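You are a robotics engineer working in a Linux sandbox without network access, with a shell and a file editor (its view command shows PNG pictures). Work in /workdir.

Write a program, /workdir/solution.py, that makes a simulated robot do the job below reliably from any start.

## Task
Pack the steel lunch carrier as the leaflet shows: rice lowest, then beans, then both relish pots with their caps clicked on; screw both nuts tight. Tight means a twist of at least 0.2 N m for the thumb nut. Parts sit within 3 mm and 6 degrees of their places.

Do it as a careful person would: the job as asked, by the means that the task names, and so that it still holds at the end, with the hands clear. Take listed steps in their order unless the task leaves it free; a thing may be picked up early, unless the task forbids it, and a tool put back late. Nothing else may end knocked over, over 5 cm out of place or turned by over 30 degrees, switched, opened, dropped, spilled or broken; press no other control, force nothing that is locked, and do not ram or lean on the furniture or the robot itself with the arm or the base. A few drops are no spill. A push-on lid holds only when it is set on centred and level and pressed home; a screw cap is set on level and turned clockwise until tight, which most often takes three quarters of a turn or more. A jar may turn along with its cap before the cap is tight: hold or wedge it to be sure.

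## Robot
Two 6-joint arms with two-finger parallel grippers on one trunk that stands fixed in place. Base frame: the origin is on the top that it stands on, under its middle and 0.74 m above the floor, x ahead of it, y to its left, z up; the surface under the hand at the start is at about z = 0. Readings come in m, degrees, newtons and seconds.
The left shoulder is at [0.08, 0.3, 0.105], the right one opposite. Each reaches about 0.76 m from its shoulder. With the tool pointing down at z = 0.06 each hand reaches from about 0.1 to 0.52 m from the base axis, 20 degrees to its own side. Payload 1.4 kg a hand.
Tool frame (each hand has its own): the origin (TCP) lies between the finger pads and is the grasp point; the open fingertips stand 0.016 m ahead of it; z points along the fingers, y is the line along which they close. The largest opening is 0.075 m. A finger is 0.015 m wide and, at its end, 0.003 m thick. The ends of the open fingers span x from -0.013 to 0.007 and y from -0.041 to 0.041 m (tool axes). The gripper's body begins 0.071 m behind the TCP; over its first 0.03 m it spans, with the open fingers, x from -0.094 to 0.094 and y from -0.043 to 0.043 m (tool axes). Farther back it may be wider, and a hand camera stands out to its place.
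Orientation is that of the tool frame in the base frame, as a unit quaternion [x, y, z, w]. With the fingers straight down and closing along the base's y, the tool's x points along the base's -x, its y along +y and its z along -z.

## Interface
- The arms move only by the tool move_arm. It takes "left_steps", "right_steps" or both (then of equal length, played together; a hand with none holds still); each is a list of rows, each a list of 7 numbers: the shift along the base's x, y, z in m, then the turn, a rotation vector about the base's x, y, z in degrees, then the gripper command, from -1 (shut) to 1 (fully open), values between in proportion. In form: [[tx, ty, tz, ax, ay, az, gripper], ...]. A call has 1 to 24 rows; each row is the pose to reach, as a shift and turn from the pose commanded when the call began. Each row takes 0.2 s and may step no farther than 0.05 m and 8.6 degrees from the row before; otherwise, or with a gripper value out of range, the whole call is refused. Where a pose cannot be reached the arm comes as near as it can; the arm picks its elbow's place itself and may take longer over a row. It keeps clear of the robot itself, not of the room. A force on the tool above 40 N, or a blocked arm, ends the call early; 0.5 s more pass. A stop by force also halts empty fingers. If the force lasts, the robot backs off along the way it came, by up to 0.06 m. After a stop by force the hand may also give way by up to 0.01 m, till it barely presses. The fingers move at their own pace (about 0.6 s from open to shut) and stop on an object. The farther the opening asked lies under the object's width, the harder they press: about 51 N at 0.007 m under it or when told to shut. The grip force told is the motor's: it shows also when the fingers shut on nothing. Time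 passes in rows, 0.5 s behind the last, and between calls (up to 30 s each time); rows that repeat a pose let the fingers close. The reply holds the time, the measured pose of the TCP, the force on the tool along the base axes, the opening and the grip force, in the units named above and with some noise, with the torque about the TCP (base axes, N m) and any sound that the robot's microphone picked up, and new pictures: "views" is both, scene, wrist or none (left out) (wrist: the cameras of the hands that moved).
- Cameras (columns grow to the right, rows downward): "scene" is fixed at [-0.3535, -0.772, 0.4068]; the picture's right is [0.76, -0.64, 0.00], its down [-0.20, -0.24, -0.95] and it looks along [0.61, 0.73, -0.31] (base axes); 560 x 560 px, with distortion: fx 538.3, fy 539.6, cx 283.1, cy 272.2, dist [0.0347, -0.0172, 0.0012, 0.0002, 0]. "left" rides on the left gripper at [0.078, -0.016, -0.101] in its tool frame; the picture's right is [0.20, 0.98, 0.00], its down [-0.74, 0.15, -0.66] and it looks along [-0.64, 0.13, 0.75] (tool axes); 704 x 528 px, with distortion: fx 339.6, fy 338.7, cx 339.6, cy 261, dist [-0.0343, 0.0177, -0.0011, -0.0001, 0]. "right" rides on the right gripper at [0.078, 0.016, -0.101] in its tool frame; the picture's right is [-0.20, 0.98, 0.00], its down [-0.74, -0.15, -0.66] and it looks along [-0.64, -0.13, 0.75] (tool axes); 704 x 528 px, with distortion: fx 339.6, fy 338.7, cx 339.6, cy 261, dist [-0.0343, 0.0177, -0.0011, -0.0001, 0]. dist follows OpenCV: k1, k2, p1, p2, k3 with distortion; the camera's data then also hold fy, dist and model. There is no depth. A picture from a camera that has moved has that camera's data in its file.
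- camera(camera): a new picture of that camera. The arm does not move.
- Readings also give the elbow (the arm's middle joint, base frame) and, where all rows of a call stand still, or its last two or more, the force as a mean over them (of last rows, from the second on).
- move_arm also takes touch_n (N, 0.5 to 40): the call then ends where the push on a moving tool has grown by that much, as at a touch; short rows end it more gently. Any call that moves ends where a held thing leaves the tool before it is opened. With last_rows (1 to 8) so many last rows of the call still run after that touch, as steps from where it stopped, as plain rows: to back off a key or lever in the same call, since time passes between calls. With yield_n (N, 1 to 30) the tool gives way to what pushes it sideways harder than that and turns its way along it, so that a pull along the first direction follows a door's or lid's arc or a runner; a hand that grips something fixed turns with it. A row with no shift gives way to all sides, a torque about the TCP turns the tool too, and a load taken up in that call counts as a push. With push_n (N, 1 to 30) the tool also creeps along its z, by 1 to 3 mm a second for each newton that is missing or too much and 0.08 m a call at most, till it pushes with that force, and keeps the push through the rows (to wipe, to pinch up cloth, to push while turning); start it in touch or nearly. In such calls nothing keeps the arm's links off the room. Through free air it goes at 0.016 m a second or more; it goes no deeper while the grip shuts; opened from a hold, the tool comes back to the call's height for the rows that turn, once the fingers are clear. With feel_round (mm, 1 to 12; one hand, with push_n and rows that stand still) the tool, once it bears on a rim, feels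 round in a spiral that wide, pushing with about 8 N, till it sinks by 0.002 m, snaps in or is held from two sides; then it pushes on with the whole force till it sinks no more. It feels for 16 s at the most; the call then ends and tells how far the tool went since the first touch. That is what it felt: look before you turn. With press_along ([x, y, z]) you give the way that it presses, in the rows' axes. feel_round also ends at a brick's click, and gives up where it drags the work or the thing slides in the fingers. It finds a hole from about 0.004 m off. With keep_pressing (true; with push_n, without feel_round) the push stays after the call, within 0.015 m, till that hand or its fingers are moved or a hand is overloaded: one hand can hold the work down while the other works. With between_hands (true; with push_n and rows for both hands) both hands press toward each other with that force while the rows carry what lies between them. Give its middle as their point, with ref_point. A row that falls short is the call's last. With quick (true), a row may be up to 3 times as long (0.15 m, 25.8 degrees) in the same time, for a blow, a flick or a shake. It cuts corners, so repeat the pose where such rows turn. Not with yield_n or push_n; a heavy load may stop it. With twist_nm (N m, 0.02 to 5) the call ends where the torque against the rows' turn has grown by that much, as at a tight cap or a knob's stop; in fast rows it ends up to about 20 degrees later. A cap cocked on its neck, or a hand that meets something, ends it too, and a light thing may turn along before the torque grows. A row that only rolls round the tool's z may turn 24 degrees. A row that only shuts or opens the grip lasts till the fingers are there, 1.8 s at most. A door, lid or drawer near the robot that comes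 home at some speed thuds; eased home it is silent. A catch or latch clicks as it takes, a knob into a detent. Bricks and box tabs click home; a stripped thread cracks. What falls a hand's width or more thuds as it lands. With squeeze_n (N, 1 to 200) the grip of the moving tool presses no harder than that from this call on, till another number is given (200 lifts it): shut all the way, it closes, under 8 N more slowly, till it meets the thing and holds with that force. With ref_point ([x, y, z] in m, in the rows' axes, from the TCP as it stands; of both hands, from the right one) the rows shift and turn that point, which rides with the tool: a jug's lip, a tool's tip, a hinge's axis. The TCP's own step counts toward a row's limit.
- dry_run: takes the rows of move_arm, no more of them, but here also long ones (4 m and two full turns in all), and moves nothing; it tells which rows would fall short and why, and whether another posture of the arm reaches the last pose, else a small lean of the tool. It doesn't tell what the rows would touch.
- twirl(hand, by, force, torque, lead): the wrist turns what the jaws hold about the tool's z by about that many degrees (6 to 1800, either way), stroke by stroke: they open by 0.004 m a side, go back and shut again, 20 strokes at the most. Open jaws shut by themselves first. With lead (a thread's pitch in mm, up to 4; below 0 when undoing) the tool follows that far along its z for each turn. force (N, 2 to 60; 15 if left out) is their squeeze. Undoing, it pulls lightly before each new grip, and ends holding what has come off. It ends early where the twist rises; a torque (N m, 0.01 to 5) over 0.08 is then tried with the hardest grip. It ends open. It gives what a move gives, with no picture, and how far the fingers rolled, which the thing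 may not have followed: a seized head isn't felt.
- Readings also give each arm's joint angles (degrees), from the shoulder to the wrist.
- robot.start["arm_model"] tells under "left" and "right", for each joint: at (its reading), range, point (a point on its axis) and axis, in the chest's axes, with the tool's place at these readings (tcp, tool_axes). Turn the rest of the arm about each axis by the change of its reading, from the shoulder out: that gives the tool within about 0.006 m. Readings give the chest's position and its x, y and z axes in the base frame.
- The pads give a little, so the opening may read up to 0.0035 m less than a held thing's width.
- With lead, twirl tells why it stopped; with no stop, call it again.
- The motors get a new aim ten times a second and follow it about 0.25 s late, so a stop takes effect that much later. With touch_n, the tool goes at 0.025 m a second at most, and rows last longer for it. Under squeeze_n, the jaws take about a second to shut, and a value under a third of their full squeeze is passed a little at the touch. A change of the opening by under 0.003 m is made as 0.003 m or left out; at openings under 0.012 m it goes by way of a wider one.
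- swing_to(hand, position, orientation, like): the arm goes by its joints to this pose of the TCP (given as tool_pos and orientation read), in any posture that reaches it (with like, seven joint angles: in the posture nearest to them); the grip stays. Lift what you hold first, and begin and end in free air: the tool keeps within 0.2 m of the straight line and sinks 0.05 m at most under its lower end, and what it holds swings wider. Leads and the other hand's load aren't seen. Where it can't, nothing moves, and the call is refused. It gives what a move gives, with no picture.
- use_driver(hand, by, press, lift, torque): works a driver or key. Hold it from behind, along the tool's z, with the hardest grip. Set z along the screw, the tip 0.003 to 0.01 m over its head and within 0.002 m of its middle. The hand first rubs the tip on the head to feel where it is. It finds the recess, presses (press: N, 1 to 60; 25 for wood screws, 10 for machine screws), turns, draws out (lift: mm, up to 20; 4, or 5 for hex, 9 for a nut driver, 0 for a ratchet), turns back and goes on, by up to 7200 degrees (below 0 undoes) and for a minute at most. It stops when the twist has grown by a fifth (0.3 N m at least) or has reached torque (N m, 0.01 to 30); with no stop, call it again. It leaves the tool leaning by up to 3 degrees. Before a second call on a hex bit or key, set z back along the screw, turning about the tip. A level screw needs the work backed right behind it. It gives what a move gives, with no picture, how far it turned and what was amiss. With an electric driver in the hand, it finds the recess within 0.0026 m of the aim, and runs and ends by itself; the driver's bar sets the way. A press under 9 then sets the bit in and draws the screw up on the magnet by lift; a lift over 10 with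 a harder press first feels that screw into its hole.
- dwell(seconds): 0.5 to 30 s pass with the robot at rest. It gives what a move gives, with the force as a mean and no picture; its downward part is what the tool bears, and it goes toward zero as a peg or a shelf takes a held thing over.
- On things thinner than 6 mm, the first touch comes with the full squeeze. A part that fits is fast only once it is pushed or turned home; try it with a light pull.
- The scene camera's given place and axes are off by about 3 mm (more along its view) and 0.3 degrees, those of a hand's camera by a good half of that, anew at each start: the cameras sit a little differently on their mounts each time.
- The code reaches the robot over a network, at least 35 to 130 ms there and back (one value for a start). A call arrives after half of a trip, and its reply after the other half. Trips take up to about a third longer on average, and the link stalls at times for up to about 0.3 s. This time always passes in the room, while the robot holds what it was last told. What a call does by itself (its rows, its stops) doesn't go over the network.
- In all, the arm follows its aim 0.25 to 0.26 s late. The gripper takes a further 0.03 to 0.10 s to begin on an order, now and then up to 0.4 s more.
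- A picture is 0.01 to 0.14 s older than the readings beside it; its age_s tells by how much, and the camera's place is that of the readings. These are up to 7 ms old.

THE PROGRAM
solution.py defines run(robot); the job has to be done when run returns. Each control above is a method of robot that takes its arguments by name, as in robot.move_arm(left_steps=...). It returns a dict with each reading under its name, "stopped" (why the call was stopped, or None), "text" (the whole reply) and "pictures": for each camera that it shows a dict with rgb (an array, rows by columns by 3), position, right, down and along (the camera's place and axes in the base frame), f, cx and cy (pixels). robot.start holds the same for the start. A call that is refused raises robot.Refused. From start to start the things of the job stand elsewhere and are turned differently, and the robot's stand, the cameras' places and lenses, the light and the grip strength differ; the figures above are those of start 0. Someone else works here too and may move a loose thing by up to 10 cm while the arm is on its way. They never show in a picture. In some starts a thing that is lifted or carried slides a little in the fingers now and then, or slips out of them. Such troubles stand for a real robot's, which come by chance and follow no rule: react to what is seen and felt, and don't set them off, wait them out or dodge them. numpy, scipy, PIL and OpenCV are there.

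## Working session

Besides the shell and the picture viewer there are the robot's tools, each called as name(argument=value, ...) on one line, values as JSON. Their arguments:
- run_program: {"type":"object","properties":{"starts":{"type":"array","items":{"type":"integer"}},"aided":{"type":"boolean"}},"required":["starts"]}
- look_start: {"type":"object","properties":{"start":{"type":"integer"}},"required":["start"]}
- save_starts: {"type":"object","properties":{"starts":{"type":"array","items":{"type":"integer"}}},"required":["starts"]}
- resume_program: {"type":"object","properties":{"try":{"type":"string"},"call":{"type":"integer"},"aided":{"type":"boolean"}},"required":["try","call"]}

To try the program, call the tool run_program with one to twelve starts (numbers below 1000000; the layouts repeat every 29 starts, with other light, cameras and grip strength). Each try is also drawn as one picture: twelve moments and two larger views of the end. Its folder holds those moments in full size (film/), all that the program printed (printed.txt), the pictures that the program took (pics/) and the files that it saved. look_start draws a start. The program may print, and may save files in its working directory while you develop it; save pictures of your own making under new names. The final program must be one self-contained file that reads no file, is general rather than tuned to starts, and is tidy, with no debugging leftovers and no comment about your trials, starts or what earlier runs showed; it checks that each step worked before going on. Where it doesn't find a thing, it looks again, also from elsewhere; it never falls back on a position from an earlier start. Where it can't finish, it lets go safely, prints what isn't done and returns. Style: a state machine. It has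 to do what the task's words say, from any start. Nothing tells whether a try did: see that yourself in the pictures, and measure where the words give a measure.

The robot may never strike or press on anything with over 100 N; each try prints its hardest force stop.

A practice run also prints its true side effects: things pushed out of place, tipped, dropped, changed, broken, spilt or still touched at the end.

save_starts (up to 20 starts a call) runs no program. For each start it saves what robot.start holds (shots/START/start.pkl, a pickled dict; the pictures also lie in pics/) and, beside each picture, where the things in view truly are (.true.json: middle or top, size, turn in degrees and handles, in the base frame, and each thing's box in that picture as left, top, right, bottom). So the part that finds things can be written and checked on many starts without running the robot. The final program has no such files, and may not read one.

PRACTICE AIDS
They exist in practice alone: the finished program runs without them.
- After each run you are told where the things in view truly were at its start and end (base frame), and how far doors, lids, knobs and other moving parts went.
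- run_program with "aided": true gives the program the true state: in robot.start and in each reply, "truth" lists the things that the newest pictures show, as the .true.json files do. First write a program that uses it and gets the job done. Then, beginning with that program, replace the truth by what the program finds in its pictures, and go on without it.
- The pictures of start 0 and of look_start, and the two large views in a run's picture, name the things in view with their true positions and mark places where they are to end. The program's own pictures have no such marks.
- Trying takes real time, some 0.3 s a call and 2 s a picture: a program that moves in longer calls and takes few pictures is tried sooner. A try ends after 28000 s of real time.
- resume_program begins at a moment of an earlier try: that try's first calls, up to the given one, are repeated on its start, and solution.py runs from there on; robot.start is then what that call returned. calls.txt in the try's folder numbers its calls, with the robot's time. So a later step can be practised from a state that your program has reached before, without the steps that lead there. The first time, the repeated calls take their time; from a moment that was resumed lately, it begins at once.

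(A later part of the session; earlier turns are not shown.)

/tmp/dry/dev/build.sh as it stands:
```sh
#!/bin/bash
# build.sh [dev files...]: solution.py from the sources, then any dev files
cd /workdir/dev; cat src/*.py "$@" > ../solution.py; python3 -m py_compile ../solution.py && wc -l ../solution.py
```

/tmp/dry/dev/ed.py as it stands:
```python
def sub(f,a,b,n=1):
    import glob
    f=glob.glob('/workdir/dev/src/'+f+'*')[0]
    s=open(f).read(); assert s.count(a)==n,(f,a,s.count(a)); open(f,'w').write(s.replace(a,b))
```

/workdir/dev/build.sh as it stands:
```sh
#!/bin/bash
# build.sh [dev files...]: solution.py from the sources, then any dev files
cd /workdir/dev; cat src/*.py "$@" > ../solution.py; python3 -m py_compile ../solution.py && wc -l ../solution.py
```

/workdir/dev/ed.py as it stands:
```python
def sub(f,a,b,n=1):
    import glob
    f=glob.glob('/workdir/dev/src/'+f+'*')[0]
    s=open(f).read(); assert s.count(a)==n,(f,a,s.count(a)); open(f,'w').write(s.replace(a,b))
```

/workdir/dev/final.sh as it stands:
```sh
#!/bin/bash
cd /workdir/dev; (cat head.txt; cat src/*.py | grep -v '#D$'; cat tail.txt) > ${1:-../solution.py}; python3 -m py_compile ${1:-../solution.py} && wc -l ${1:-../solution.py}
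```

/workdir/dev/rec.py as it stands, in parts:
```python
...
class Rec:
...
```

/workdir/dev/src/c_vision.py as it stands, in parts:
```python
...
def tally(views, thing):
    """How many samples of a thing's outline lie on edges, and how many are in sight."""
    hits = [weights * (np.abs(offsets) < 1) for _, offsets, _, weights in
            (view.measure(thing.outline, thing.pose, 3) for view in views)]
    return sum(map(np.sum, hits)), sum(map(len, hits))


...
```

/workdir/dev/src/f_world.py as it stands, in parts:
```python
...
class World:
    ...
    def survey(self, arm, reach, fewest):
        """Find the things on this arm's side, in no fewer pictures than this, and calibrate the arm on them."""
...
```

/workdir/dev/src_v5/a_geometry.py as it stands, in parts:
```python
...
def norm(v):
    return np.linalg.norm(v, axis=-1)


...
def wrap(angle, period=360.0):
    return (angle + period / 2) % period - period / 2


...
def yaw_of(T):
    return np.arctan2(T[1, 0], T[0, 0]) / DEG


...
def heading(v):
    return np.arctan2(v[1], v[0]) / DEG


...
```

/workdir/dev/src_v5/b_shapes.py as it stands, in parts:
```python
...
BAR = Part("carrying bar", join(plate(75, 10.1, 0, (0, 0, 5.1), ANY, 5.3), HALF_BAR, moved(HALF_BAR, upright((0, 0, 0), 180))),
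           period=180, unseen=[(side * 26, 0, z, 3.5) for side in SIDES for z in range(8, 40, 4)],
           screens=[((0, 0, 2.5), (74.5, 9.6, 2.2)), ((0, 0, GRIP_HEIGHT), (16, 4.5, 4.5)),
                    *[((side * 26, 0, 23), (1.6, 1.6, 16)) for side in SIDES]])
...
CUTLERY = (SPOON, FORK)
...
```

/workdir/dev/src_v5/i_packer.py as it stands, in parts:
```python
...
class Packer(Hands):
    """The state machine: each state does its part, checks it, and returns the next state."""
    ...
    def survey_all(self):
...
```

```bash
cd /workdir/dev; cat > e82.py <<'EOF'
from ed import sub
sub('f_','''    def survey(self, arm, reach, fewest):
        """Find the things on this arm's side, in no fewer pictures than this, and calibrate the arm on them."""
''','''    def survey(self, arm, reach):
        """Find the things on this arm's side, and calibrate the arm on them; tall, thin ones have to show in two pictures."""
        def located(thing):
            return thing.part not in CUTLERY or sum(tally([view], thing)[0] > 15 for view in views) > 1

''')
sub('f_','if number >= fewest and len(found) == sum(stock.values()):','if number >= 3 and len(found) == sum(stock.values()) and all(map(located, found)):')
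sub('f_','self.survey(self.left, (180, 230), 3)','self.survey(self.left, (180, 230))')
sub('f_','self.survey(self.right, (150, 170), 4)','self.survey(self.right, (150, 170))')
EOF
python3 e82.py
cat > x21.py <<'EOF'
def run(robot):
    r=Rec(robot); W=Packer(r); W.survey_all()
    s,f=(next(t for t in W.things if t.part is p) for p in CUTLERY); b=next(t for t in W.things if t.part is BAR)
    print('gap %.1f angle to bar %.1f'%(norm(s.at-f.at),wrap(heading(f.at-s.at)-yaw_of(b.pose),180)),[int(tally([v],f)[0]) for v in W.surveys[W.right][0]])
EOF
./build.sh rec.py x21.py
```

```text
2209 ../solution.py
```

run_program(starts=[165,130,156,136], aided=true)

```text
start 165: the program ran to its end; ended at 97 s after 38 calls; force stops 0; side effects: none; picture: runs/075_start165/film.png
truly, at the start (base frame, m): lunch carrier frame middle [0.269, -0.086, 0.084], turned -91.0 degrees; rice tin middle [0.205, 0.314, 0.031], turned 0.0 degrees; dished tin lid middle [0.363, 0.444, 0.015], turned 180.0 degrees; bean tin middle [0.205, 0.184, 0.031], turned 0.0 degrees; dished tin lid middle [0.363, 0.314, 0.015], turned 180.0 degrees; relish tin middle [0.205, 0.444, 0.031], turned 0.0 degrees; dished tin lid middle [0.363, 0.184, 0.015], turned 180.0 degrees; relish pot middle [0.157, -0.238, 0.02], turned -175.0 degrees; relish pot middle [0.163, -0.305, 0.02], turned -175.0 degrees; carrying bar middle [0.29, -0.272, 0.032], turned -85.0 degrees; red lunch spoon middle [0.328, -0.359, 0.078], turned -85.0 degrees; blue lunch fork middle [0.332, -0.409, 0.077], turned -85.0 degrees; relish pot cap middle [0.225, -0.232, 0.013], turned -175.0 degrees; thumb nut middle [0.171, -0.412, 0.016], turned -175.0 degrees; relish pot cap middle [0.23, -0.3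, 0.013], turned -175.0 degrees; thumb nut middle [0.239, -0.406, 0.016], turned -175.0 degrees
truly, at the end (base frame, m): lunch carrier frame middle [0.269, -0.086, 0.084], turned -91.0 degrees; rice tin middle [0.205, 0.314, 0.031], turned 0.0 degrees; dished tin lid middle [0.363, 0.444, 0.015], turned 180.0 degrees; bean tin middle [0.205, 0.184, 0.031], turned 0.0 degrees; dished tin lid middle [0.363, 0.314, 0.015], turned 180.0 degrees; relish tin middle [0.205, 0.444, 0.031], turned 0.0 degrees; dished tin lid middle [0.363, 0.184, 0.015], turned 180.0 degrees; relish pot middle [0.157, -0.238, 0.02], turned -175.0 degrees; relish pot middle [0.163, -0.305, 0.02], turned -175.0 degrees; carrying bar middle [0.29, -0.272, 0.032], turned -85.0 degrees; red lunch spoon middle [0.328, -0.359, 0.078], turned -85.0 degrees; blue lunch fork middle [0.332, -0.409, 0.077], turned -85.0 degrees; relish pot cap middle [0.225, -0.232, 0.013], turned -175.0 degrees; thumb nut middle [0.171, -0.412, 0.016], turned -175.0 degrees; relish pot cap middle [0.23, -0.3, 0.013], turned -175.0 degrees; thumb nut middle [0.239, -0.406, 0.016], turned -175.0 degrees
gap 50.3 angle to bar 0.6 [0, 28, 5, 28, 60, 0, 0]

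start 130: the program ran to its end; ended at 83 s after 35 calls; force stops 0; side effects: none; picture: runs/075_start130/film.png
truly, at the start (base frame, m): lunch carrier frame middle [0.268, -0.077, 0.084], turned -80.0 degrees; rice tin middle [0.205, 0.314, 0.031], turned 0.0 degrees; dished tin lid middle [0.363, 0.444, 0.015], turned 180.0 degrees; bean tin middle [0.205, 0.184, 0.031], turned 0.0 degrees; dished tin lid middle [0.363, 0.314, 0.015], turned 180.0 degrees; relish tin middle [0.205, 0.444, 0.031], turned 0.0 degrees; dished tin lid middle [0.363, 0.184, 0.015], turned 180.0 degrees; relish pot middle [0.162, -0.249, 0.02], turned -175.0 degrees; relish pot middle [0.167, -0.317, 0.02], turned -175.0 degrees; carrying bar middle [0.295, -0.283, 0.032], turned -85.0 degrees; red lunch spoon middle [0.332, -0.37, 0.078], turned -85.0 degrees; blue lunch fork middle [0.336, -0.42, 0.077], turned -85.0 degrees; relish pot cap middle [0.229, -0.243, 0.013], turned -175.0 degrees; thumb nut middle [0.176, -0.423, 0.016], turned -175.0 degrees; relish pot cap middle [0.235, -0.311, 0.013], turned -175.0 degrees; thumb nut middle [0.244, -0.418, 0.016], turned -175.0 degrees
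truly, at the end (base frame, m): lunch carrier frame middle [0.268, -0.077, 0.084], turned -80.0 degrees; rice tin middle [0.205, 0.314, 0.031], turned 0.0 degrees; dished tin lid middle [0.363, 0.444, 0.015], turned 180.0 degrees; bean tin middle [0.205, 0.184, 0.031], turned 0.0 degrees; dished tin lid middle [0.363, 0.314, 0.015], turned 180.0 degrees; relish tin middle [0.205, 0.444, 0.031], turned 0.0 degrees; dished tin lid middle [0.363, 0.184, 0.015], turned 180.0 degrees; relish pot middle [0.162, -0.249, 0.02], turned -175.0 degrees; relish pot middle [0.167, -0.317, 0.02], turned -175.0 degrees; carrying bar middle [0.295, -0.283, 0.032], turned -85.0 degrees; red lunch spoon middle [0.332, -0.37, 0.078], turned -85.0 degrees; blue lunch fork middle [0.336, -0.42, 0.077], turned -85.0 degrees; relish pot cap middle [0.229, -0.243, 0.013], turned -175.0 degrees; thumb nut middle [0.176, -0.423, 0.016], turned -175.0 degrees; relish pot cap middle [0.235, -0.311, 0.013], turned -175.0 degrees; thumb nut middle [0.244, -0.418, 0.016], turned -175.0 degrees
gap 49.9 angle to bar 0.0 [0, 26, 0, 21, 0, 0]

start 156: the program ran to its end; ended at 84 s after 35 calls; force stops 0; side effects: none; picture: runs/075_start156/film.png
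truly, at the start (base frame, m): lunch carrier frame middle [0.212, -0.077, 0.084], turned -95.0 degrees; rice tin middle [0.205, 0.314, 0.031], turned 0.0 degrees; dished tin lid middle [0.363, 0.444, 0.015], turned 180.0 degrees; bean tin middle [0.205, 0.184, 0.031], turned 0.0 degrees; dished tin lid middle [0.363, 0.314, 0.015], turned 180.0 degrees; relish tin middle [0.205, 0.444, 0.031], turned 0.0 degrees; dished tin lid middle [0.363, 0.184, 0.015], turned 180.0 degrees; relish pot middle [0.154, -0.236, 0.02], turned -178.0 degrees; relish pot middle [0.156, -0.304, 0.02], turned -178.0 degrees; carrying bar middle [0.285, -0.278, 0.032], turned -88.0 degrees; red lunch spoon middle [0.318, -0.367, 0.078], turned -88.0 degrees; blue lunch fork middle [0.319, -0.417, 0.077], turned -88.0 degrees; relish pot cap middle [0.222, -0.234, 0.013], turned -178.0 degrees; thumb nut middle [0.159, -0.411, 0.016], turned -178.0 degrees; relish pot cap middle [0.224, -0.302, 0.013], turned -178.0 degrees; thumb nut middle [0.227, -0.409, 0.016], turned -178.0 degrees
truly, at the end (base frame, m): lunch carrier frame middle [0.212, -0.077, 0.084], turned -95.0 degrees; rice tin middle [0.205, 0.314, 0.031], turned 0.0 degrees; dished tin lid middle [0.363, 0.444, 0.015], turned 180.0 degrees; bean tin middle [0.205, 0.184, 0.031], turned 0.0 degrees; dished tin lid middle [0.363, 0.314, 0.015], turned 180.0 degrees; relish tin middle [0.205, 0.444, 0.031], turned 0.0 degrees; dished tin lid middle [0.363, 0.184, 0.015], turned 180.0 degrees; relish pot middle [0.154, -0.236, 0.02], turned -178.0 degrees; relish pot middle [0.156, -0.304, 0.02], turned -178.0 degrees; carrying bar middle [0.285, -0.278, 0.032], turned -88.0 degrees; red lunch spoon middle [0.318, -0.367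, 0.078], turned -88.0 degrees; blue lunch fork middle [0.319, -0.417, 0.077], turned -88.0 degrees; relish pot cap middle [0.222, -0.234, 0.013], turned -178.0 degrees; thumb nut middle [0.159, -0.411, 0.016], turned -178.0 degrees; relish pot cap middle [0.224, -0.302, 0.013], turned -178.0 degrees; thumb nut middle [0.227, -0.409, 0.016], turned -178.0 degrees
gap 50.0 angle to bar 0.1 [0, 38, 3, 75, 0, 0]

start 136: the program ran to its end; ended at 87 s after 35 calls; force stops 0; side effects: none; picture: runs/075_start136/film.png
truly, at the start (base frame, m): lunch carrier frame middle [0.269, -0.086, 0.084], turned -91.0 degrees; rice tin middle [0.205, 0.314, 0.031], turned 0.0 degrees; dished tin lid middle [0.363, 0.444, 0.015], turned 180.0 degrees; bean tin middle [0.205, 0.184, 0.031], turned 0.0 degrees; dished tin lid middle [0.363, 0.314, 0.015], turned 180.0 degrees; relish tin middle [0.205, 0.444, 0.031], turned 0.0 degrees; dished tin lid middle [0.363, 0.184, 0.015], turned 180.0 degrees; relish pot middle [0.163, -0.305, 0.02], turned -175.0 degrees; carrying bar middle [0.29, -0.272, 0.032], turned -85.0 degrees; red lunch spoon middle [0.328, -0.359, 0.078], turned -85.0 degrees; blue lunch fork middle [0.332, -0.409, 0.077], turned -85.0 degrees; thumb nut middle [0.171, -0.412, 0.016], turned -175.0 degrees; relish pot cap middle [0.23, -0.3, 0.013], turned -175.0 degrees; thumb nut middle [0.239, -0.406, 0.016], turned -175.0 degrees; large green board middle [0.275, 0.314, 0.004], turned -90.0 degrees; small green board middle [0.249, -0.32, 0.019], turned -85.0 degrees
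truly, at the end (base frame, m): lunch carrier frame middle [0.269, -0.086, 0.084], turned -91.0 degrees; rice tin middle [0.205, 0.314, 0.031], turned 0.0 degrees; dished tin lid middle [0.363, 0.444, 0.015], turned 180.0 degrees; bean tin middle [0.205, 0.184, 0.031], turned 0.0 degrees; dished tin lid middle [0.363, 0.314, 0.015], turned 180.0 degrees; relish tin middle [0.205, 0.444, 0.031], turned 0.0 degrees; dished tin lid middle [0.363, 0.184, 0.015], turned 180.0 degrees; relish pot middle [0.157, -0.238, 0.02], turned -175.0 degrees; relish pot middle [0.163, -0.305, 0.02], turned -175.0 degrees; carrying bar middle [0.29, -0.272, 0.032], turned -85.0 degrees; red lunch spoon middle [0.328, -0.359, 0.078], turned -85.0 degrees; blue lunch fork middle [0.332, -0.409, 0.077], turned -85.0 degrees; relish pot cap middle [0.225, -0.232, 0.013], turned -175.0 degrees; thumb nut middle [0.171, -0.412, 0.016], turned -175.0 degrees; relish pot cap middle [0.23, -0.3, 0.013], turned -175.0 degrees; thumb nut middle [0.239, -0.406, 0.016], turned -175.0 degrees
gap 50.1 angle to bar 0.3 [0, 36, 4, 30, 0, 0]
```

```bash
cd /workdir/dev; ./final.sh; cp ../solution.py final_v4.py; cp -r src src_v6; diff final_v3.py final_v4.py; grep -n "say(\|drawn(\|#D\|truth\|open(\|pickle" ../solution.py
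```

```text
2107 ../solution.py
555a556
> IN_ITS_HOLE = leeway(100, 0.3, 1.5, 10)
1034a1036,1042
> def shows_handle(view, thing):
>     """Whether the picture has the colour of a spoon's or fork's handle where that should be."""
>     handle = thing.outline[norm(thing.outline[:, 9:12]) > 0]
>     colours = unit(view.lookup(view.image, view.project(place(thing.pose, handle[:, :3]))))
>     return np.median((colours * handle[:, 9:12]).sum(-1)) > -0.08
> 
> 
1037c1045
<     steepest = 28 if part in (LID, *TINS) else 6
---
>     steepest = 28 if part in (LID, *TINS) else 9 if part in CUTLERY else 6
1041a1050,1051
>     if part in CUTLERY:
>         tries = [(np.eye(6)[5] * turn * DEG, IN_ITS_HOLE, 0) for turn in range(0, 180, 15)]
1047c1057,1058
<         if tilt_of(thing.pose) < steepest and -3 < place(thing.pose, part.beads[:, :3])[:, 2].min() < 25:
---
>         rests = tilt_of(thing.pose) < steepest and -3 < place(thing.pose, part.beads[:, :3])[:, 2].min() < 25
>         if rests and (part not in CUTLERY or shows_handle(view, thing)):
1176c1187,1190
<         """Find the things on this arm's side, and calibrate the arm on them."""
---
>         """Find the things on this arm's side, and calibrate the arm on them; tall, thin ones have to show in two pictures."""
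>         def located(thing):
>             return thing.part not in CUTLERY or sum(tally([view], thing)[0] > 15 for view in views) > 1
> 
1179c1193
<             if number >= 3 and len(found) == sum(stock.values()):
---
>             if number >= 3 and len(found) == sum(stock.values()) and all(map(located, found)):
1543c1557,1558
<             return arm.clearance(T, arm.opening, self.obstacles(thing)) > 8
---
>             top = BOARD_TOP + thing.part.beads[:, 2].max()
>             return T[2, 3] > top + 35 and arm.clearance(T, arm.opening, self.obstacles(thing)) > 8
```

run_program(starts=[176,177,178,179,180,181,182,183,184,185,186,194])

```text
start 176: the program ran to its end; ended at 1610 s after 910 calls; force stops 0; side effects: none; picture: runs/076_start176/film.png
truly, at the start (base frame, m): lunch carrier frame middle [0.215, -0.077, 0.084], turned -98.0 degrees; rice tin middle [0.205, 0.314, 0.031], turned 0.0 degrees; dished tin lid middle [0.363, 0.444, 0.015], turned 180.0 degrees; bean tin middle [0.205, 0.184, 0.031], turned 0.0 degrees; dished tin lid middle [0.363, 0.314, 0.015], turned 180.0 degrees; relish tin middle [0.205, 0.444, 0.031], turned 0.0 degrees; dished tin lid middle [0.363, 0.184, 0.015], turned 180.0 degrees; relish pot middle [0.16, -0.221, 0.02], turned 180.0 degrees; relish pot middle [0.16, -0.289, 0.02], turned 180.0 degrees; carrying bar middle [0.29, -0.266, 0.032], turned -90.0 degrees; red lunch spoon middle [0.32, -0.356, 0.078], turned -90.0 degrees; blue lunch fork middle [0.32, -0.406, 0.077], turned -90.0 degrees; relish pot cap middle [0.228, -0.221, 0.013], turned 180.0 degrees; thumb nut middle [0.16, -0.396, 0.016], turned 180.0 degrees; relish pot cap middle [0.228, -0.289, 0.013], turned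 180.0 degrees; thumb nut middle [0.228, -0.396, 0.016], turned 180.0 degrees
truly, at the end (base frame, m): lunch carrier frame middle [0.215, -0.077, 0.084], turned -99.0 degrees; rice tin middle [0.201, -0.076, 0.029], turned -99.0 degrees; dished tin lid middle [0.201, -0.075, 0.143], turned 82.0 degrees; bean tin middle [0.201, -0.074, 0.077], turned -99.0 degrees; dished tin lid middle [0.201, -0.075, 0.095], turned 137.0 degrees; relish tin middle [0.201, -0.074, 0.125], turned -99.0 degrees; dished tin lid middle [0.201, -0.077, 0.047], turned 172.0 degrees; carrying bar middle [0.202, -0.076, 0.173], turned -99.0 degrees; red lunch spoon middle [0.276, -0.056, 0.076], turned 82.0 degrees; blue lunch fork middle [0.267, -0.115, 0.075], turned 81.0 degrees; thumb nut middle [0.191, -0.138, 0.164], turned 18.0 degrees; thumb nut middle [0.211, -0.012, 0.164], turned 0.0 degrees; large green board middle [0.275, 0.314, 0.004], turned -90.0 degrees; small green board middle [0.245, -0.311, 0.019], turned -90.0 degrees; green checked napkin middle [0.552, 0.398, 0.02], its own corners [[0.562, 0.414, 0.001], [0.458, 0.465, 0.001], [0.479, 0.312, 0.001], [0.632, 0.33, 0.011]], 27% lying open; lunch carrier leaflet middle [0.535, -0.076, 0.133], turned -90.0 degrees
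bean tin: the bean tin does not go in
fork: the fork does not go in
fork: the fork does not go in
fork: the fork does not go in
The lunch carrier is packed.

start 177: the program ran to its end; ended at 1692 s after 922 calls; force stops 0; side effects: none; picture: runs/076_start177/film.png
truly, at the start (base frame, m): lunch carrier frame middle [0.196, -0.071, 0.084], turned -105.0 degrees; rice tin middle [0.205, 0.314, 0.031], turned 0.0 degrees; dished tin lid middle [0.363, 0.444, 0.015], turned 180.0 degrees; bean tin middle [0.205, 0.184, 0.031], turned 0.0 degrees; dished tin lid middle [0.363, 0.314, 0.015], turned 180.0 degrees; relish tin middle [0.205, 0.444, 0.031], turned 0.0 degrees; dished tin lid middle [0.363, 0.184, 0.015], turned 180.0 degrees; relish pot middle [0.163, -0.226, 0.02], turned 179.0 degrees; relish pot middle [0.162, -0.294, 0.02], turned 179.0 degrees; carrying bar middle [0.292, -0.273, 0.032], turned -91.0 degrees; red lunch spoon middle [0.321, -0.363, 0.078], turned -91.0 degrees; blue lunch fork middle [0.321, -0.413, 0.077], turned -91.0 degrees; relish pot cap middle [0.231, -0.227, 0.013], turned 179.0 degrees; thumb nut middle [0.161, -0.401, 0.016], turned 179.0 degrees; relish pot cap middle [0.23, -0.295, 0.013], turned 179.0 degrees; thumb nut middle [0.229, -0.402, 0.016], turned 179.0 degrees
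truly, at the end (base frame, m): lunch carrier frame middle [0.196, -0.07, 0.084], turned -105.0 degrees; rice tin middle [0.182, -0.067, 0.029], turned -105.0 degrees; dished tin lid middle [0.183, -0.067, 0.143], turned 92.0 degrees; bean tin middle [0.181, -0.067, 0.077], turned -105.0 degrees; dished tin lid middle [0.182, -0.067, 0.095], turned 131.0 degrees; relish tin middle [0.182, -0.067, 0.125], turned -105.0 degrees; dished tin lid middle [0.182, -0.066, 0.047], turned 171.0 degrees; carrying bar middle [0.182, -0.067, 0.173], turned -105.0 degrees; red lunch spoon middle [0.259, -0.056, 0.076], turned 76.0 degrees; blue lunch fork middle [0.244, -0.114, 0.075], turned 75.0 degrees; thumb nut middle [0.198, -0.005, 0.164], turned -77.0 degrees; thumb nut middle [0.165, -0.129, 0.164], turned -47.0 degrees; large green board middle [0.275, 0.314, 0.004], turned -90.0 degrees; small green board middle [0.247, -0.317, 0.019], turned -91.0 degrees; green checked napkin middle [0.552, 0.398, 0.02], its own corners [[0.562, 0.414, 0.001], [0.458, 0.465, 0.001], [0.479, 0.312, 0.001], [0.632, 0.33, 0.011]], 27% lying open; lunch carrier leaflet middle [0.514, -0.105, 0.133], turned -88.0 degrees
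bean tin: the ears of the bean tin are not where they were
left thumb nut: the thumb nut has slid in the fingers
The lunch carrier is packed.

start 178: the program ran to its end; ended at 1612 s after 886 calls; force stops 0; side effects: none; picture: runs/076_start178/film.png
truly, at the start (base frame, m): lunch carrier frame middle [0.197, -0.078, 0.084], turned -88.0 degrees; rice tin middle [0.205, 0.314, 0.031], turned 0.0 degrees; dished tin lid middle [0.363, 0.444, 0.015], turned 180.0 degrees; bean tin middle [0.205, 0.184, 0.031], turned 0.0 degrees; dished tin lid middle [0.363, 0.314, 0.015], turned 180.0 degrees; relish tin middle [0.205, 0.444, 0.031], turned 0.0 degrees; dished tin lid middle [0.363, 0.184, 0.015], turned 180.0 degrees; relish pot middle [0.16, -0.289, 0.02], turned 180.0 degrees; carrying bar middle [0.29, -0.266, 0.032], turned -90.0 degrees; red lunch spoon middle [0.32, -0.356, 0.078], turned -90.0 degrees; blue lunch fork middle [0.32, -0.406, 0.077], turned -90.0 degrees; thumb nut middle [0.16, -0.396, 0.016], turned 180.0 degrees; relish pot cap middle [0.228, -0.289, 0.013], turned 180.0 degrees; thumb nut middle [0.228, -0.396, 0.016], turned 180.0 degrees; large green board middle [0.275, 0.314, 0.004], turned -90.0 degrees; small green board middle [0.245, -0.311, 0.019], turned -90.0 degrees
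truly, at the end (base frame, m): lunch carrier frame middle [0.196, -0.078, 0.084], turned -89.0 degrees; rice tin middle [0.182, -0.077, 0.029], turned -89.0 degrees; dished tin lid middle [0.183, -0.078, 0.143], turned 91.0 degrees; bean tin middle [0.183, -0.078, 0.077], turned -89.0 degrees; dished tin lid middle [0.182, -0.08, 0.095], turned 136.0 degrees; relish tin middle [0.183, -0.078, 0.125], turned -89.0 degrees; dished tin lid middle [0.182, -0.078, 0.047], turned 180.0 degrees; carrying bar middle [0.183, -0.078, 0.173], turned -89.0 degrees; red lunch spoon middle [0.253, -0.046, 0.076], turned 92.0 degrees; blue lunch fork middle [0.254, -0.106, 0.075], turned 92.0 degrees; thumb nut middle [0.18, -0.014, 0.164], turned -92.0 degrees; thumb nut middle [0.183, -0.142, 0.164], turned -64.0 degrees; large green board middle [0.275, 0.314, 0.004], turned -90.0 degrees; small green board middle [0.245, -0.311, 0.019], turned -90.0 degrees; green checked napkin middle [0.552, 0.398, 0.02], its own corners [[0.562, 0.414, 0.001], [0.458, 0.465, 0.001], [0.479, 0.312, 0.001], [0.632, 0.33, 0.011]], 27% lying open; lunch carrier leaflet middle [0.512, -0.105, 0.133], turned -91.0 degrees
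lid of the bean tin: the lid is not in the fingers
right thumb nut: the thumb nut has slid in the fingers
The lunch carrier is packed.

start 179: the program ran to its end; ended at 1688 s after 890 calls; force stops 0; side effects: none; picture: runs/076_start179/film.png
truly, at the start (base frame, m): lunch carrier frame middle [0.252, -0.082, 0.084], turned -94.0 degrees; rice tin middle [0.205, 0.314, 0.031], turned 0.0 degrees; dished tin lid middle [0.363, 0.444, 0.015], turned 180.0 degrees; bean tin middle [0.205, 0.184, 0.031], turned 0.0 degrees; dished tin lid middle [0.363, 0.314, 0.015], turned 180.0 degrees; relish tin middle [0.205, 0.444, 0.031], turned 0.0 degrees; dished tin lid middle [0.363, 0.184, 0.015], turned 180.0 degrees; relish pot middle [0.16, -0.221, 0.02], turned 180.0 degrees; relish pot middle [0.16, -0.289, 0.02], turned 180.0 degrees; carrying bar middle [0.29, -0.266, 0.032], turned -90.0 degrees; red lunch spoon middle [0.32, -0.356, 0.078], turned -90.0 degrees; blue lunch fork middle [0.32, -0.406, 0.077], turned -90.0 degrees; relish pot cap middle [0.228, -0.221, 0.013], turned 180.0 degrees; thumb nut middle [0.16, -0.396, 0.016], turned 180.0 degrees; relish pot cap middle [0.228, -0.289, 0.013], turned 180.0 degrees; thumb nut middle [0.228, -0.396, 0.016], turned 180.0 degrees
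truly, at the end (base frame, m): lunch carrier frame middle [0.251, -0.081, 0.084], turned -95.0 degrees; rice tin middle [0.237, -0.08, 0.029], turned -95.0 degrees; dished tin lid middle [0.238, -0.08, 0.143], turned 95.0 degrees; bean tin middle [0.237, -0.08, 0.077], turned -95.0 degrees; dished tin lid middle [0.237, -0.08, 0.095], turned 140.0 degrees; relish tin middle [0.238, -0.08, 0.125], turned -95.0 degrees; dished tin lid middle [0.237, -0.079, 0.047], turned 176.0 degrees; carrying bar middle [0.237, -0.079, 0.173], turned -95.0 degrees; red lunch spoon middle [0.312, -0.057, 0.076], turned 86.0 degrees; blue lunch fork middle [0.306, -0.116, 0.075], turned 84.0 degrees; thumb nut middle [0.231, -0.144, 0.164], turned -54.0 degrees; thumb nut middle [0.243, -0.016, 0.164], turned 22.0 degrees; large green board middle [0.275, 0.314, 0.004], turned -90.0 degrees; small green board middle [0.245, -0.311, 0.019], turned -90.0 degrees; green checked napkin middle [0.552, 0.398, 0.02], its own corners [[0.562, 0.414, 0.001], [0.458, 0.465, 0.001], [0.479, 0.312, 0.001], [0.632, 0.33, 0.011]], 27% lying open; lunch carrier leaflet middle [0.525, -0.11, 0.133], turned -92.0 degrees
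bean tin: the bean tin is not in the fingers
left thumb nut: the thumb nut is not where it was
right thumb nut: the thumb nut has slid in the fingers
The lunch carrier is packed.

start 180: the program ran to its end; ended at 1634 s after 908 calls; force stops 0; side effects: none; picture: runs/076_start180/film.png
truly, at the start (base frame, m): lunch carrier frame middle [0.211, -0.082, 0.084], turned -88.0 degrees; rice tin middle [0.205, 0.314, 0.031], turned 0.0 degrees; dished tin lid middle [0.363, 0.444, 0.015], turned 180.0 degrees; bean tin middle [0.205, 0.184, 0.031], turned 0.0 degrees; dished tin lid middle [0.363, 0.314, 0.015], turned 180.0 degrees; relish tin middle [0.205, 0.444, 0.031], turned 0.0 degrees; dished tin lid middle [0.363, 0.184, 0.015], turned 180.0 degrees; relish pot middle [0.163, -0.311, 0.02], turned 177.0 degrees; carrying bar middle [0.294, -0.294, 0.032], turned -93.0 degrees; red lunch spoon middle [0.32, -0.386, 0.078], turned -93.0 degrees; blue lunch fork middle [0.317, -0.436, 0.077], turned -93.0 degrees; relish pot cap middle [0.235, -0.246, 0.013], turned 177.0 degrees; thumb nut middle [0.158, -0.418, 0.016], turned 177.0 degrees; relish pot cap middle [0.231, -0.314, 0.013], turned 177.0 degrees; thumb nut middle [0.226, -0.421, 0.016], turned 177.0 degrees; large green board middle [0.275, 0.314, 0.004], turned -90.0 degrees
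truly, at the end (base frame, m): lunch carrier frame middle [0.211, -0.082, 0.084], turned -89.0 degrees; rice tin middle [0.196, -0.082, 0.029], turned -89.0 degrees; dished tin lid middle [0.197, -0.082, 0.143], turned 82.0 degrees; bean tin middle [0.196, -0.081, 0.077], turned -89.0 degrees; dished tin lid middle [0.197, -0.081, 0.095], turned 146.0 degrees; relish tin middle [0.197, -0.082, 0.125], turned -89.0 degrees; dished tin lid middle [0.197, -0.082, 0.047], turned -174.0 degrees; carrying bar middle [0.197, -0.082, 0.173], turned -89.0 degrees; red lunch spoon middle [0.267, -0.05, 0.076], turned 93.0 degrees; blue lunch fork middle [0.269, -0.11, 0.075], turned 91.0 degrees; thumb nut middle [0.195, -0.018, 0.164], turned -62.0 degrees; thumb nut middle [0.197, -0.146, 0.164], turned -85.0 degrees; large green board middle [0.275, 0.314, 0.004], turned -90.0 degrees; small green board middle [0.247, -0.337, 0.019], turned -93.0 degrees; green checked napkin middle [0.552, 0.398, 0.02], its own corners [[0.562, 0.414, 0.001], [0.458, 0.465, 0.001], [0.479, 0.312, 0.001], [0.632, 0.33, 0.011]], 27% lying open; lunch carrier leaflet middle [0.535, -0.076, 0.133], turned -90.0 degrees
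The lunch carrier is packed.

start 181: the program ran to its end; ended at 1585 s after 834 calls; force stops 0; side effects: none; picture: runs/076_start181/film.png
truly, at the start (base frame, m): lunch carrier frame middle [0.261, -0.083, 0.084], turned -95.0 degrees; rice tin middle [0.255, 0.314, 0.031], turned 0.0 degrees; dished tin lid middle [0.413, 0.444, 0.015], turned 180.0 degrees; bean tin middle [0.255, 0.184, 0.031], turned 0.0 degrees; dished tin lid middle [0.413, 0.314, 0.015], turned 180.0 degrees; relish tin middle [0.255, 0.444, 0.031], turned 0.0 degrees; dished tin lid middle [0.413, 0.184, 0.015], turned 180.0 degrees; relish pot middle [0.21, -0.221, 0.02], turned 180.0 degrees; relish pot middle [0.21, -0.289, 0.02], turned 180.0 degrees; carrying bar middle [0.34, -0.266, 0.032], turned -90.0 degrees; red lunch spoon middle [0.37, -0.356, 0.078], turned -90.0 degrees; blue lunch fork middle [0.37, -0.406, 0.077], turned -90.0 degrees; relish pot cap middle [0.278, -0.221, 0.013], turned 180.0 degrees; relish pot cap middle [0.278, -0.289, 0.013], turned 180.0 degrees; thumb nut middle [0.278, -0.396, 0.016], turned 180.0 degrees; large green board middle [0.325, 0.314, 0.004], turned -90.0 degrees
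truly, at the end (base frame, m): lunch carrier frame middle [0.261, -0.083, 0.084], turned -95.0 degrees; rice tin middle [0.247, -0.081, 0.029], turned -95.0 degrees; dished tin lid middle [0.248, -0.082, 0.143], turned 109.0 degrees; bean tin middle [0.246, -0.081, 0.077], turned -95.0 degrees; dished tin lid middle [0.246, -0.082, 0.095], turned 142.0 degrees; relish tin middle [0.247, -0.082, 0.125], turned -95.0 degrees; dished tin lid middle [0.248, -0.081, 0.047], turned 173.0 degrees; carrying bar middle [0.247, -0.081, 0.173], turned -95.0 degrees; red lunch spoon middle [0.32, -0.058, 0.076], turned 86.0 degrees; blue lunch fork middle [0.315, -0.117, 0.075], turned 85.0 degrees; thumb nut middle [0.24, -0.145, 0.164], turned -59.0 degrees; thumb nut middle [0.252, -0.018, 0.164], turned -10.0 degrees; large green board middle [0.325, 0.314, 0.004], turned -90.0 degrees; small green board middle [0.295, -0.311, 0.019], turned -90.0 degrees; green checked napkin middle [0.602, 0.398, 0.02], its own corners [[0.612, 0.414, 0.001], [0.508, 0.465, 0.001], [0.529, 0.312, 0.001], [0.682, 0.33, 0.011]], 27% lying open; lunch carrier leaflet middle [0.555, -0.106, 0.133], turned -89.0 degrees
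rice tin: the rice tin is not where it was
The lunch carrier is packed.

start 182: the program ran to its end; ended at 1675 s after 953 calls; force stops 0; side effects: none; picture: runs/076_start182/film.png
truly, at the start (base frame, m): lunch carrier frame middle [0.227, -0.079, 0.084], turned -91.0 degrees; rice tin middle [0.205, 0.314, 0.031], turned 0.0 degrees; dished tin lid middle [0.363, 0.444, 0.015], turned 180.0 degrees; bean tin middle [0.205, 0.184, 0.031], turned 0.0 degrees; dished tin lid middle [0.363, 0.314, 0.015], turned 180.0 degrees; relish tin middle [0.205, 0.444, 0.031], turned 0.0 degrees; dished tin lid middle [0.363, 0.184, 0.015], turned 180.0 degrees; relish pot middle [0.16, -0.221, 0.02], turned 180.0 degrees; relish pot middle [0.16, -0.289, 0.02], turned 180.0 degrees; carrying bar middle [0.29, -0.266, 0.032], turned -90.0 degrees; red lunch spoon middle [0.32, -0.356, 0.078], turned -90.0 degrees; blue lunch fork middle [0.32, -0.406, 0.077], turned -90.0 degrees; relish pot cap middle [0.228, -0.221, 0.013], turned 180.0 degrees; thumb nut middle [0.16, -0.396, 0.016], turned 180.0 degrees; relish pot cap middle [0.228, -0.289, 0.013], turned 180.0 degrees; thumb nut middle [0.228, -0.396, 0.016], turned 180.0 degrees
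truly, at the end (base frame, m): lunch carrier frame middle [0.227, -0.08, 0.084], turned -92.0 degrees; rice tin middle [0.212, -0.079, 0.029], turned -92.0 degrees; dished tin lid middle [0.213, -0.078, 0.143], turned 80.0 degrees; bean tin middle [0.213, -0.079, 0.077], turned -92.0 degrees; dished tin lid middle [0.212, -0.079, 0.095], turned 142.0 degrees; relish tin middle [0.213, -0.079, 0.125], turned -92.0 degrees; dished tin lid middle [0.213, -0.079, 0.047], turned 177.0 degrees; carrying bar middle [0.213, -0.079, 0.173], turned -92.0 degrees; red lunch spoon middle [0.285, -0.052, 0.076], turned 89.0 degrees; blue lunch fork middle [0.283, -0.111, 0.075], turned 88.0 degrees; thumb nut middle [0.21, -0.143, 0.164], turned 13.0 degrees; thumb nut middle [0.214, -0.015, 0.164], turned 5.0 degrees; large green board middle [0.275, 0.314, 0.004], turned -90.0 degrees; small green board middle [0.245, -0.311, 0.019], turned -90.0 degrees; green checked napkin middle [0.552, 0.398, 0.02], its own corners [[0.562, 0.414, 0.001], [0.458, 0.465, 0.001], [0.479, 0.312, 0.001], [0.632, 0.33, 0.011]], 27% lying open; lunch carrier leaflet middle [0.535, -0.076, 0.133], turned -90.0 degrees
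cap of the left relish pot: the cap has slid in the fingers
The lunch carrier is packed.

start 183: the program ran to its end; ended at 1647 s after 929 calls; force stops 0; side effects: none; picture: runs/076_start183/film.png
truly, at the start (base frame, m): lunch carrier frame middle [0.26, -0.083, 0.084], turned -91.0 degrees; rice tin middle [0.205, 0.314, 0.031], turned 0.0 degrees; dished tin lid middle [0.363, 0.444, 0.015], turned 180.0 degrees; bean tin middle [0.205, 0.184, 0.031], turned 0.0 degrees; dished tin lid middle [0.363, 0.314, 0.015], turned 180.0 degrees; relish tin middle [0.205, 0.444, 0.031], turned 0.0 degrees; dished tin lid middle [0.363, 0.184, 0.015], turned 180.0 degrees; relish pot middle [0.16, -0.289, 0.02], turned 180.0 degrees; carrying bar middle [0.29, -0.266, 0.032], turned -90.0 degrees; red lunch spoon middle [0.32, -0.356, 0.078], turned -90.0 degrees; blue lunch fork middle [0.32, -0.406, 0.077], turned -90.0 degrees; thumb nut middle [0.16, -0.396, 0.016], turned 180.0 degrees; relish pot cap middle [0.228, -0.289, 0.013], turned 180.0 degrees; thumb nut middle [0.228, -0.396, 0.016], turned 180.0 degrees; large green board middle [0.275, 0.314, 0.004], turned -90.0 degrees; small green board middle [0.245, -0.311, 0.019], turned -90.0 degrees
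truly, at the end (base frame, m): lunch carrier frame middle [0.259, -0.082, 0.084], turned -91.0 degrees; rice tin middle [0.245, -0.082, 0.029], turned -91.0 degrees; dished tin lid middle [0.245, -0.083, 0.143], turned 118.0 degrees; bean tin middle [0.244, -0.082, 0.077], turned -91.0 degrees; dished tin lid middle [0.245, -0.082, 0.095], turned 146.0 degrees; relish tin middle [0.245, -0.083, 0.125], turned -91.0 degrees; dished tin lid middle [0.246, -0.082, 0.047], turned -175.0 degrees; carrying bar middle [0.246, -0.082, 0.173], turned -91.0 degrees; red lunch spoon middle [0.317, -0.053, 0.076], turned 90.0 degrees; blue lunch fork middle [0.317, -0.114, 0.075], turned 89.0 degrees; thumb nut middle [0.244, -0.146, 0.164], turned 4.0 degrees; thumb nut middle [0.246, -0.018, 0.164], turned -11.0 degrees; large green board middle [0.275, 0.314, 0.004], turned -90.0 degrees; small green board middle [0.245, -0.311, 0.019], turned -90.0 degrees; green checked napkin middle [0.552, 0.398, 0.02], its own corners [[0.562, 0.414, 0.001], [0.458, 0.465, 0.001], [0.479, 0.312, 0.001], [0.632, 0.33, 0.011]], 27% lying open; lunch carrier leaflet middle [0.539, -0.092, 0.133], turned -91.0 degrees
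cap of the left relish pot: the cap has slid in the fingers
The lunch carrier is packed.

start 184: the program ran to its end; ended at 1643 s after 866 calls; force stops 0; side effects: none; picture: runs/076_start184/film.png
truly, at the start (base frame, m): lunch carrier frame middle [0.282, -0.073, 0.084], turned -77.0 degrees; rice tin middle [0.255, 0.314, 0.031], turned 0.0 degrees; dished tin lid middle [0.413, 0.444, 0.015], turned 180.0 degrees; bean tin middle [0.255, 0.184, 0.031], turned 0.0 degrees; dished tin lid middle [0.413, 0.314, 0.015], turned 180.0 degrees; relish tin middle [0.255, 0.444, 0.031], turned 0.0 degrees; dished tin lid middle [0.413, 0.184, 0.015], turned 180.0 degrees; relish pot middle [0.214, -0.233, 0.02], turned -180.0 degrees; relish pot middle [0.215, -0.301, 0.02], turned -180.0 degrees; carrying bar middle [0.344, -0.277, 0.032], turned -90.0 degrees; red lunch spoon middle [0.375, -0.367, 0.078], turned -90.0 degrees; blue lunch fork middle [0.375, -0.417, 0.077], turned -90.0 degrees; relish pot cap middle [0.282, -0.232, 0.013], turned -180.0 degrees; thumb nut middle [0.215, -0.408, 0.016], turned -180.0 degrees; relish pot cap middle [0.283, -0.3, 0.013], turned -180.0 degrees; thumb nut middle [0.283, -0.407, 0.016], turned -180.0 degrees
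truly, at the end (base frame, m): lunch carrier frame middle [0.285, -0.072, 0.084], turned -81.0 degrees; rice tin middle [0.27, -0.074, 0.029], turned -82.0 degrees; dished tin lid middle [0.272, -0.075, 0.143], turned 92.0 degrees; bean tin middle [0.271, -0.074, 0.077], turned -82.0 degrees; dished tin lid middle [0.272, -0.074, 0.095], turned 153.0 degrees; relish tin middle [0.271, -0.074, 0.125], turned -82.0 degrees; dished tin lid middle [0.271, -0.075, 0.047], turned -173.0 degrees; carrying bar middle [0.271, -0.074, 0.173], turned 98.0 degrees; red lunch spoon middle [0.337, -0.034, 0.076], turned 100.0 degrees; blue lunch fork middle [0.346, -0.093, 0.075], turned 99.0 degrees; thumb nut middle [0.28, -0.137, 0.164], turned -118.0 degrees; thumb nut middle [0.261, -0.011, 0.164], turned -17.0 degrees; large green board middle [0.325, 0.314, 0.004], turned -90.0 degrees; small green board middle [0.3, -0.322, 0.019], turned -90.0 degrees; green checked napkin middle [0.602, 0.398, 0.02], its own corners [[0.612, 0.414, 0.001], [0.508, 0.465, 0.001], [0.529, 0.312, 0.001], [0.682, 0.33, 0.011]], 27% lying open; lunch carrier leaflet middle [0.561, -0.109, 0.133], turned -82.0 degrees
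lid of the bean tin: the lid is not where it was
The lunch carrier is packed.

start 185: the program ran to its end; ended at 1613 s after 885 calls; force stops 0; side effects: none; picture: runs/076_start185/film.png
truly, at the start (base frame, m): lunch carrier frame middle [0.212, -0.077, 0.084], turned -95.0 degrees; rice tin middle [0.205, 0.314, 0.031], turned 0.0 degrees; dished tin lid middle [0.363, 0.444, 0.015], turned 180.0 degrees; bean tin middle [0.205, 0.184, 0.031], turned 0.0 degrees; dished tin lid middle [0.363, 0.314, 0.015], turned 180.0 degrees; relish tin middle [0.205, 0.444, 0.031], turned 0.0 degrees; dished tin lid middle [0.363, 0.184, 0.015], turned 180.0 degrees; relish pot middle [0.154, -0.236, 0.02], turned -178.0 degrees; relish pot middle [0.156, -0.304, 0.02], turned -178.0 degrees; carrying bar middle [0.285, -0.278, 0.032], turned -88.0 degrees; red lunch spoon middle [0.318, -0.367, 0.078], turned -88.0 degrees; blue lunch fork middle [0.319, -0.417, 0.077], turned -88.0 degrees; relish pot cap middle [0.222, -0.234, 0.013], turned -178.0 degrees; thumb nut middle [0.159, -0.411, 0.016], turned -178.0 degrees; relish pot cap middle [0.224, -0.302, 0.013], turned -178.0 degrees; thumb nut middle [0.227, -0.409, 0.016], turned -178.0 degrees
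truly, at the end (base frame, m): lunch carrier frame middle [0.211, -0.077, 0.084], turned -96.0 degrees; rice tin middle [0.197, -0.075, 0.029], turned -96.0 degrees; dished tin lid middle [0.198, -0.075, 0.143], turned 93.0 degrees; bean tin middle [0.197, -0.076, 0.077], turned -95.0 degrees; dished tin lid middle [0.197, -0.075, 0.095], turned 134.0 degrees; relish tin middle [0.198, -0.075, 0.125], turned -96.0 degrees; dished tin lid middle [0.197, -0.076, 0.047], turned 177.0 degrees; carrying bar middle [0.198, -0.076, 0.173], turned -96.0 degrees; red lunch spoon middle [0.271, -0.052, 0.076], turned 85.0 degrees; blue lunch fork middle [0.266, -0.112, 0.075], turned 84.0 degrees; thumb nut middle [0.191, -0.139, 0.164], turned -144.0 degrees; thumb nut middle [0.203, -0.012, 0.164], turned 8.0 degrees; large green board middle [0.275, 0.314, 0.004], turned -90.0 degrees; small green board middle [0.242, -0.324, 0.019], turned -89.0 degrees; green checked napkin middle [0.552, 0.398, 0.02], its own corners [[0.562, 0.414, 0.001], [0.458, 0.465, 0.001], [0.479, 0.312, 0.001], [0.632, 0.33, 0.011]], 27% lying open; lunch carrier leaflet middle [0.539, -0.083, 0.133], turned -90.0 degrees
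lid of the bean tin: the lid is not where it was
The lunch carrier is packed.

start 186: the program ran to its end; ended at 1644 s after 863 calls; force stops 0; side effects: none; picture: runs/076_start186/film.png
truly, at the start (base frame, m): lunch carrier frame middle [0.214, -0.079, 0.084], turned -89.0 degrees; rice tin middle [0.205, 0.314, 0.031], turned 0.0 degrees; dished tin lid middle [0.363, 0.444, 0.015], turned 180.0 degrees; bean tin middle [0.205, 0.184, 0.031], turned 0.0 degrees; dished tin lid middle [0.363, 0.314, 0.015], turned 180.0 degrees; relish tin middle [0.205, 0.444, 0.031], turned 0.0 degrees; dished tin lid middle [0.363, 0.184, 0.015], turned 180.0 degrees; relish pot middle [0.16, -0.221, 0.02], turned 180.0 degrees; relish pot middle [0.16, -0.289, 0.02], turned 180.0 degrees; carrying bar middle [0.29, -0.266, 0.032], turned -90.0 degrees; red lunch spoon middle [0.32, -0.356, 0.078], turned -90.0 degrees; blue lunch fork middle [0.32, -0.406, 0.077], turned -90.0 degrees; relish pot cap middle [0.228, -0.221, 0.013], turned 180.0 degrees; thumb nut middle [0.16, -0.396, 0.016], turned 180.0 degrees; relish pot cap middle [0.228, -0.289, 0.013], turned 180.0 degrees; large green board middle [0.275, 0.314, 0.004], turned -90.0 degrees
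truly, at the end (base frame, m): lunch carrier frame middle [0.213, -0.078, 0.084], turned -89.0 degrees; rice tin middle [0.198, -0.078, 0.029], turned -89.0 degrees; dished tin lid middle [0.199, -0.078, 0.143], turned 84.0 degrees; bean tin middle [0.199, -0.079, 0.077], turned -90.0 degrees; dished tin lid middle [0.198, -0.08, 0.095], turned 137.0 degrees; relish tin middle [0.199, -0.078, 0.125], turned -89.0 degrees; dished tin lid middle [0.199, -0.078, 0.047], turned 179.0 degrees; carrying bar middle [0.199, -0.079, 0.173], turned -90.0 degrees; red lunch spoon middle [0.27, -0.048, 0.076], turned 92.0 degrees; blue lunch fork middle [0.27, -0.108, 0.075], turned 91.0 degrees; thumb nut middle [0.199, -0.143, 0.164], turned 30.0 degrees; thumb nut middle [0.198, -0.015, 0.164], turned 16.0 degrees; large green board middle [0.275, 0.314, 0.004], turned -90.0 degrees; small green board middle [0.245, -0.311, 0.019], turned -90.0 degrees; green checked napkin middle [0.552, 0.398, 0.02], its own corners [[0.562, 0.414, 0.001], [0.458, 0.465, 0.001], [0.479, 0.312, 0.001], [0.632, 0.33, 0.011]], 27% lying open; lunch carrier leaflet middle [0.529, -0.107, 0.133], turned -88.0 degrees
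right thumb nut: the thumb nut has slid in the fingers
The lunch carrier is packed.

start 194: the program ran to its end; ended at 1592 s after 869 calls; force stops 0; side effects: none; picture: runs/076_start194/film.png
truly, at the start (base frame, m): lunch carrier frame middle [0.269, -0.086, 0.084], turned -91.0 degrees; rice tin middle [0.205, 0.314, 0.031], turned 0.0 degrees; dished tin lid middle [0.363, 0.444, 0.015], turned 180.0 degrees; bean tin middle [0.205, 0.184, 0.031], turned 0.0 degrees; dished tin lid middle [0.363, 0.314, 0.015], turned 180.0 degrees; relish tin middle [0.205, 0.444, 0.031], turned 0.0 degrees; dished tin lid middle [0.363, 0.184, 0.015], turned 180.0 degrees; relish pot middle [0.157, -0.238, 0.02], turned -175.0 degrees; relish pot middle [0.163, -0.305, 0.02], turned -175.0 degrees; carrying bar middle [0.29, -0.272, 0.032], turned -85.0 degrees; red lunch spoon middle [0.328, -0.359, 0.078], turned -85.0 degrees; blue lunch fork middle [0.332, -0.409, 0.077], turned -85.0 degrees; relish pot cap middle [0.225, -0.232, 0.013], turned -175.0 degrees; relish pot cap middle [0.23, -0.3, 0.013], turned -175.0 degrees; large green board middle [0.275, 0.314, 0.004], turned -90.0 degrees; small green board middle [0.249, -0.32, 0.019], turned -85.0 degrees
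truly, at the end (base frame, m): lunch carrier frame middle [0.269, -0.085, 0.084], turned -91.0 degrees; rice tin middle [0.254, -0.085, 0.029], turned -91.0 degrees; dished tin lid middle [0.254, -0.086, 0.143], turned 93.0 degrees; bean tin middle [0.254, -0.086, 0.077], turned -91.0 degrees; dished tin lid middle [0.255, -0.086, 0.095], turned 145.0 degrees; relish tin middle [0.255, -0.085, 0.125], turned -92.0 degrees; dished tin lid middle [0.254, -0.084, 0.047], turned -175.0 degrees; carrying bar middle [0.255, -0.084, 0.173], turned -91.0 degrees; red lunch spoon middle [0.327, -0.057, 0.076], turned 89.0 degrees; blue lunch fork middle [0.325, -0.117, 0.075], turned 88.0 degrees; thumb nut middle [0.253, -0.149, 0.164], turned -139.0 degrees; thumb nut middle [0.256, -0.021, 0.164], turned -6.0 degrees; large green board middle [0.275, 0.314, 0.004], turned -90.0 degrees; small green board middle [0.249, -0.32, 0.019], turned -85.0 degrees; green checked napkin middle [0.552, 0.398, 0.02], its own corners [[0.562, 0.414, 0.001], [0.458, 0.465, 0.001], [0.479, 0.312, 0.001], [0.632, 0.33, 0.011]], 27% lying open; lunch carrier leaflet middle [0.522, -0.111, 0.133], turned -88.0 degrees
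The lunch carrier is packed.
```

```bash
cd /workdir/dev; python3 - <<'EOF'
import glob,os,cv2,numpy as np
ims=[]
for d in sorted(glob.glob('/workdir/runs/076_*')):
    fs=sorted(glob.glob(d+'/pics/*.png'),key=lambda p:int(os.path.basename(p).split('_')[0]))
    last=max(i for i,f in enumerate(fs) if f.endswith('_left.png'))
    f=[f for f in fs[:last] if f.endswith('_right.png')][-1]
    im=cv2.imread(f)[0:330,130:560][::-1,::-1].copy()
    im=cv2.resize(im,None,fx=.9,fy=.9,interpolation=cv2.INTER_AREA)
    cv2.putText(im,d[-3:],(4,18),0,.6,(0,255,255),2); ims.append(im)
cv2.imwrite('/tmp/m.png',np.vstack([np.hstack(ims[i:i+4]) for i in range(0,12,4)]))
EOF
cmp ../solution.py final_v4.py && echo same; head -30 ../solution.py; tail -8 ../solution.py
```

```text
same
"""Packs the steel lunch carrier as its leaflet shows.

The left arm stacks the rice, bean and relish tins with their lids. The right arm sets the relish pots in,
clicks their caps on, lays the bar on, screws both thumb nuts tight, and stands the spoon and fork in their sockets.
Things are found, and the arms calibrated, by fitting the parts' outlines to the hand cameras' pictures.
The state machine is the class Packer. Lengths are in mm, forces in N, twists in N m, and yaws and pitches in degrees.
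"""

import contextlib
import copy
import functools
import itertools
import re
from dataclasses import dataclass, replace

import cv2
import numpy as np
from scipy.spatial import ConvexHull
from scipy.spatial.transform import Rotation

DEG = np.pi / 180
X, Y, Z = np.eye(3)


# ---------------------------------------------------------------- rigid motions

def vec(*values):
    return np.array(values, float)


    def report(self):
        missing = [step.name for step in self.steps if not step.done]
        print("Not done: " + ", ".join(missing) if missing else "The lunch carrier is packed.")


def run(robot):
    packer = Packer(robot)
    packer.run(packer.survey_all)
```

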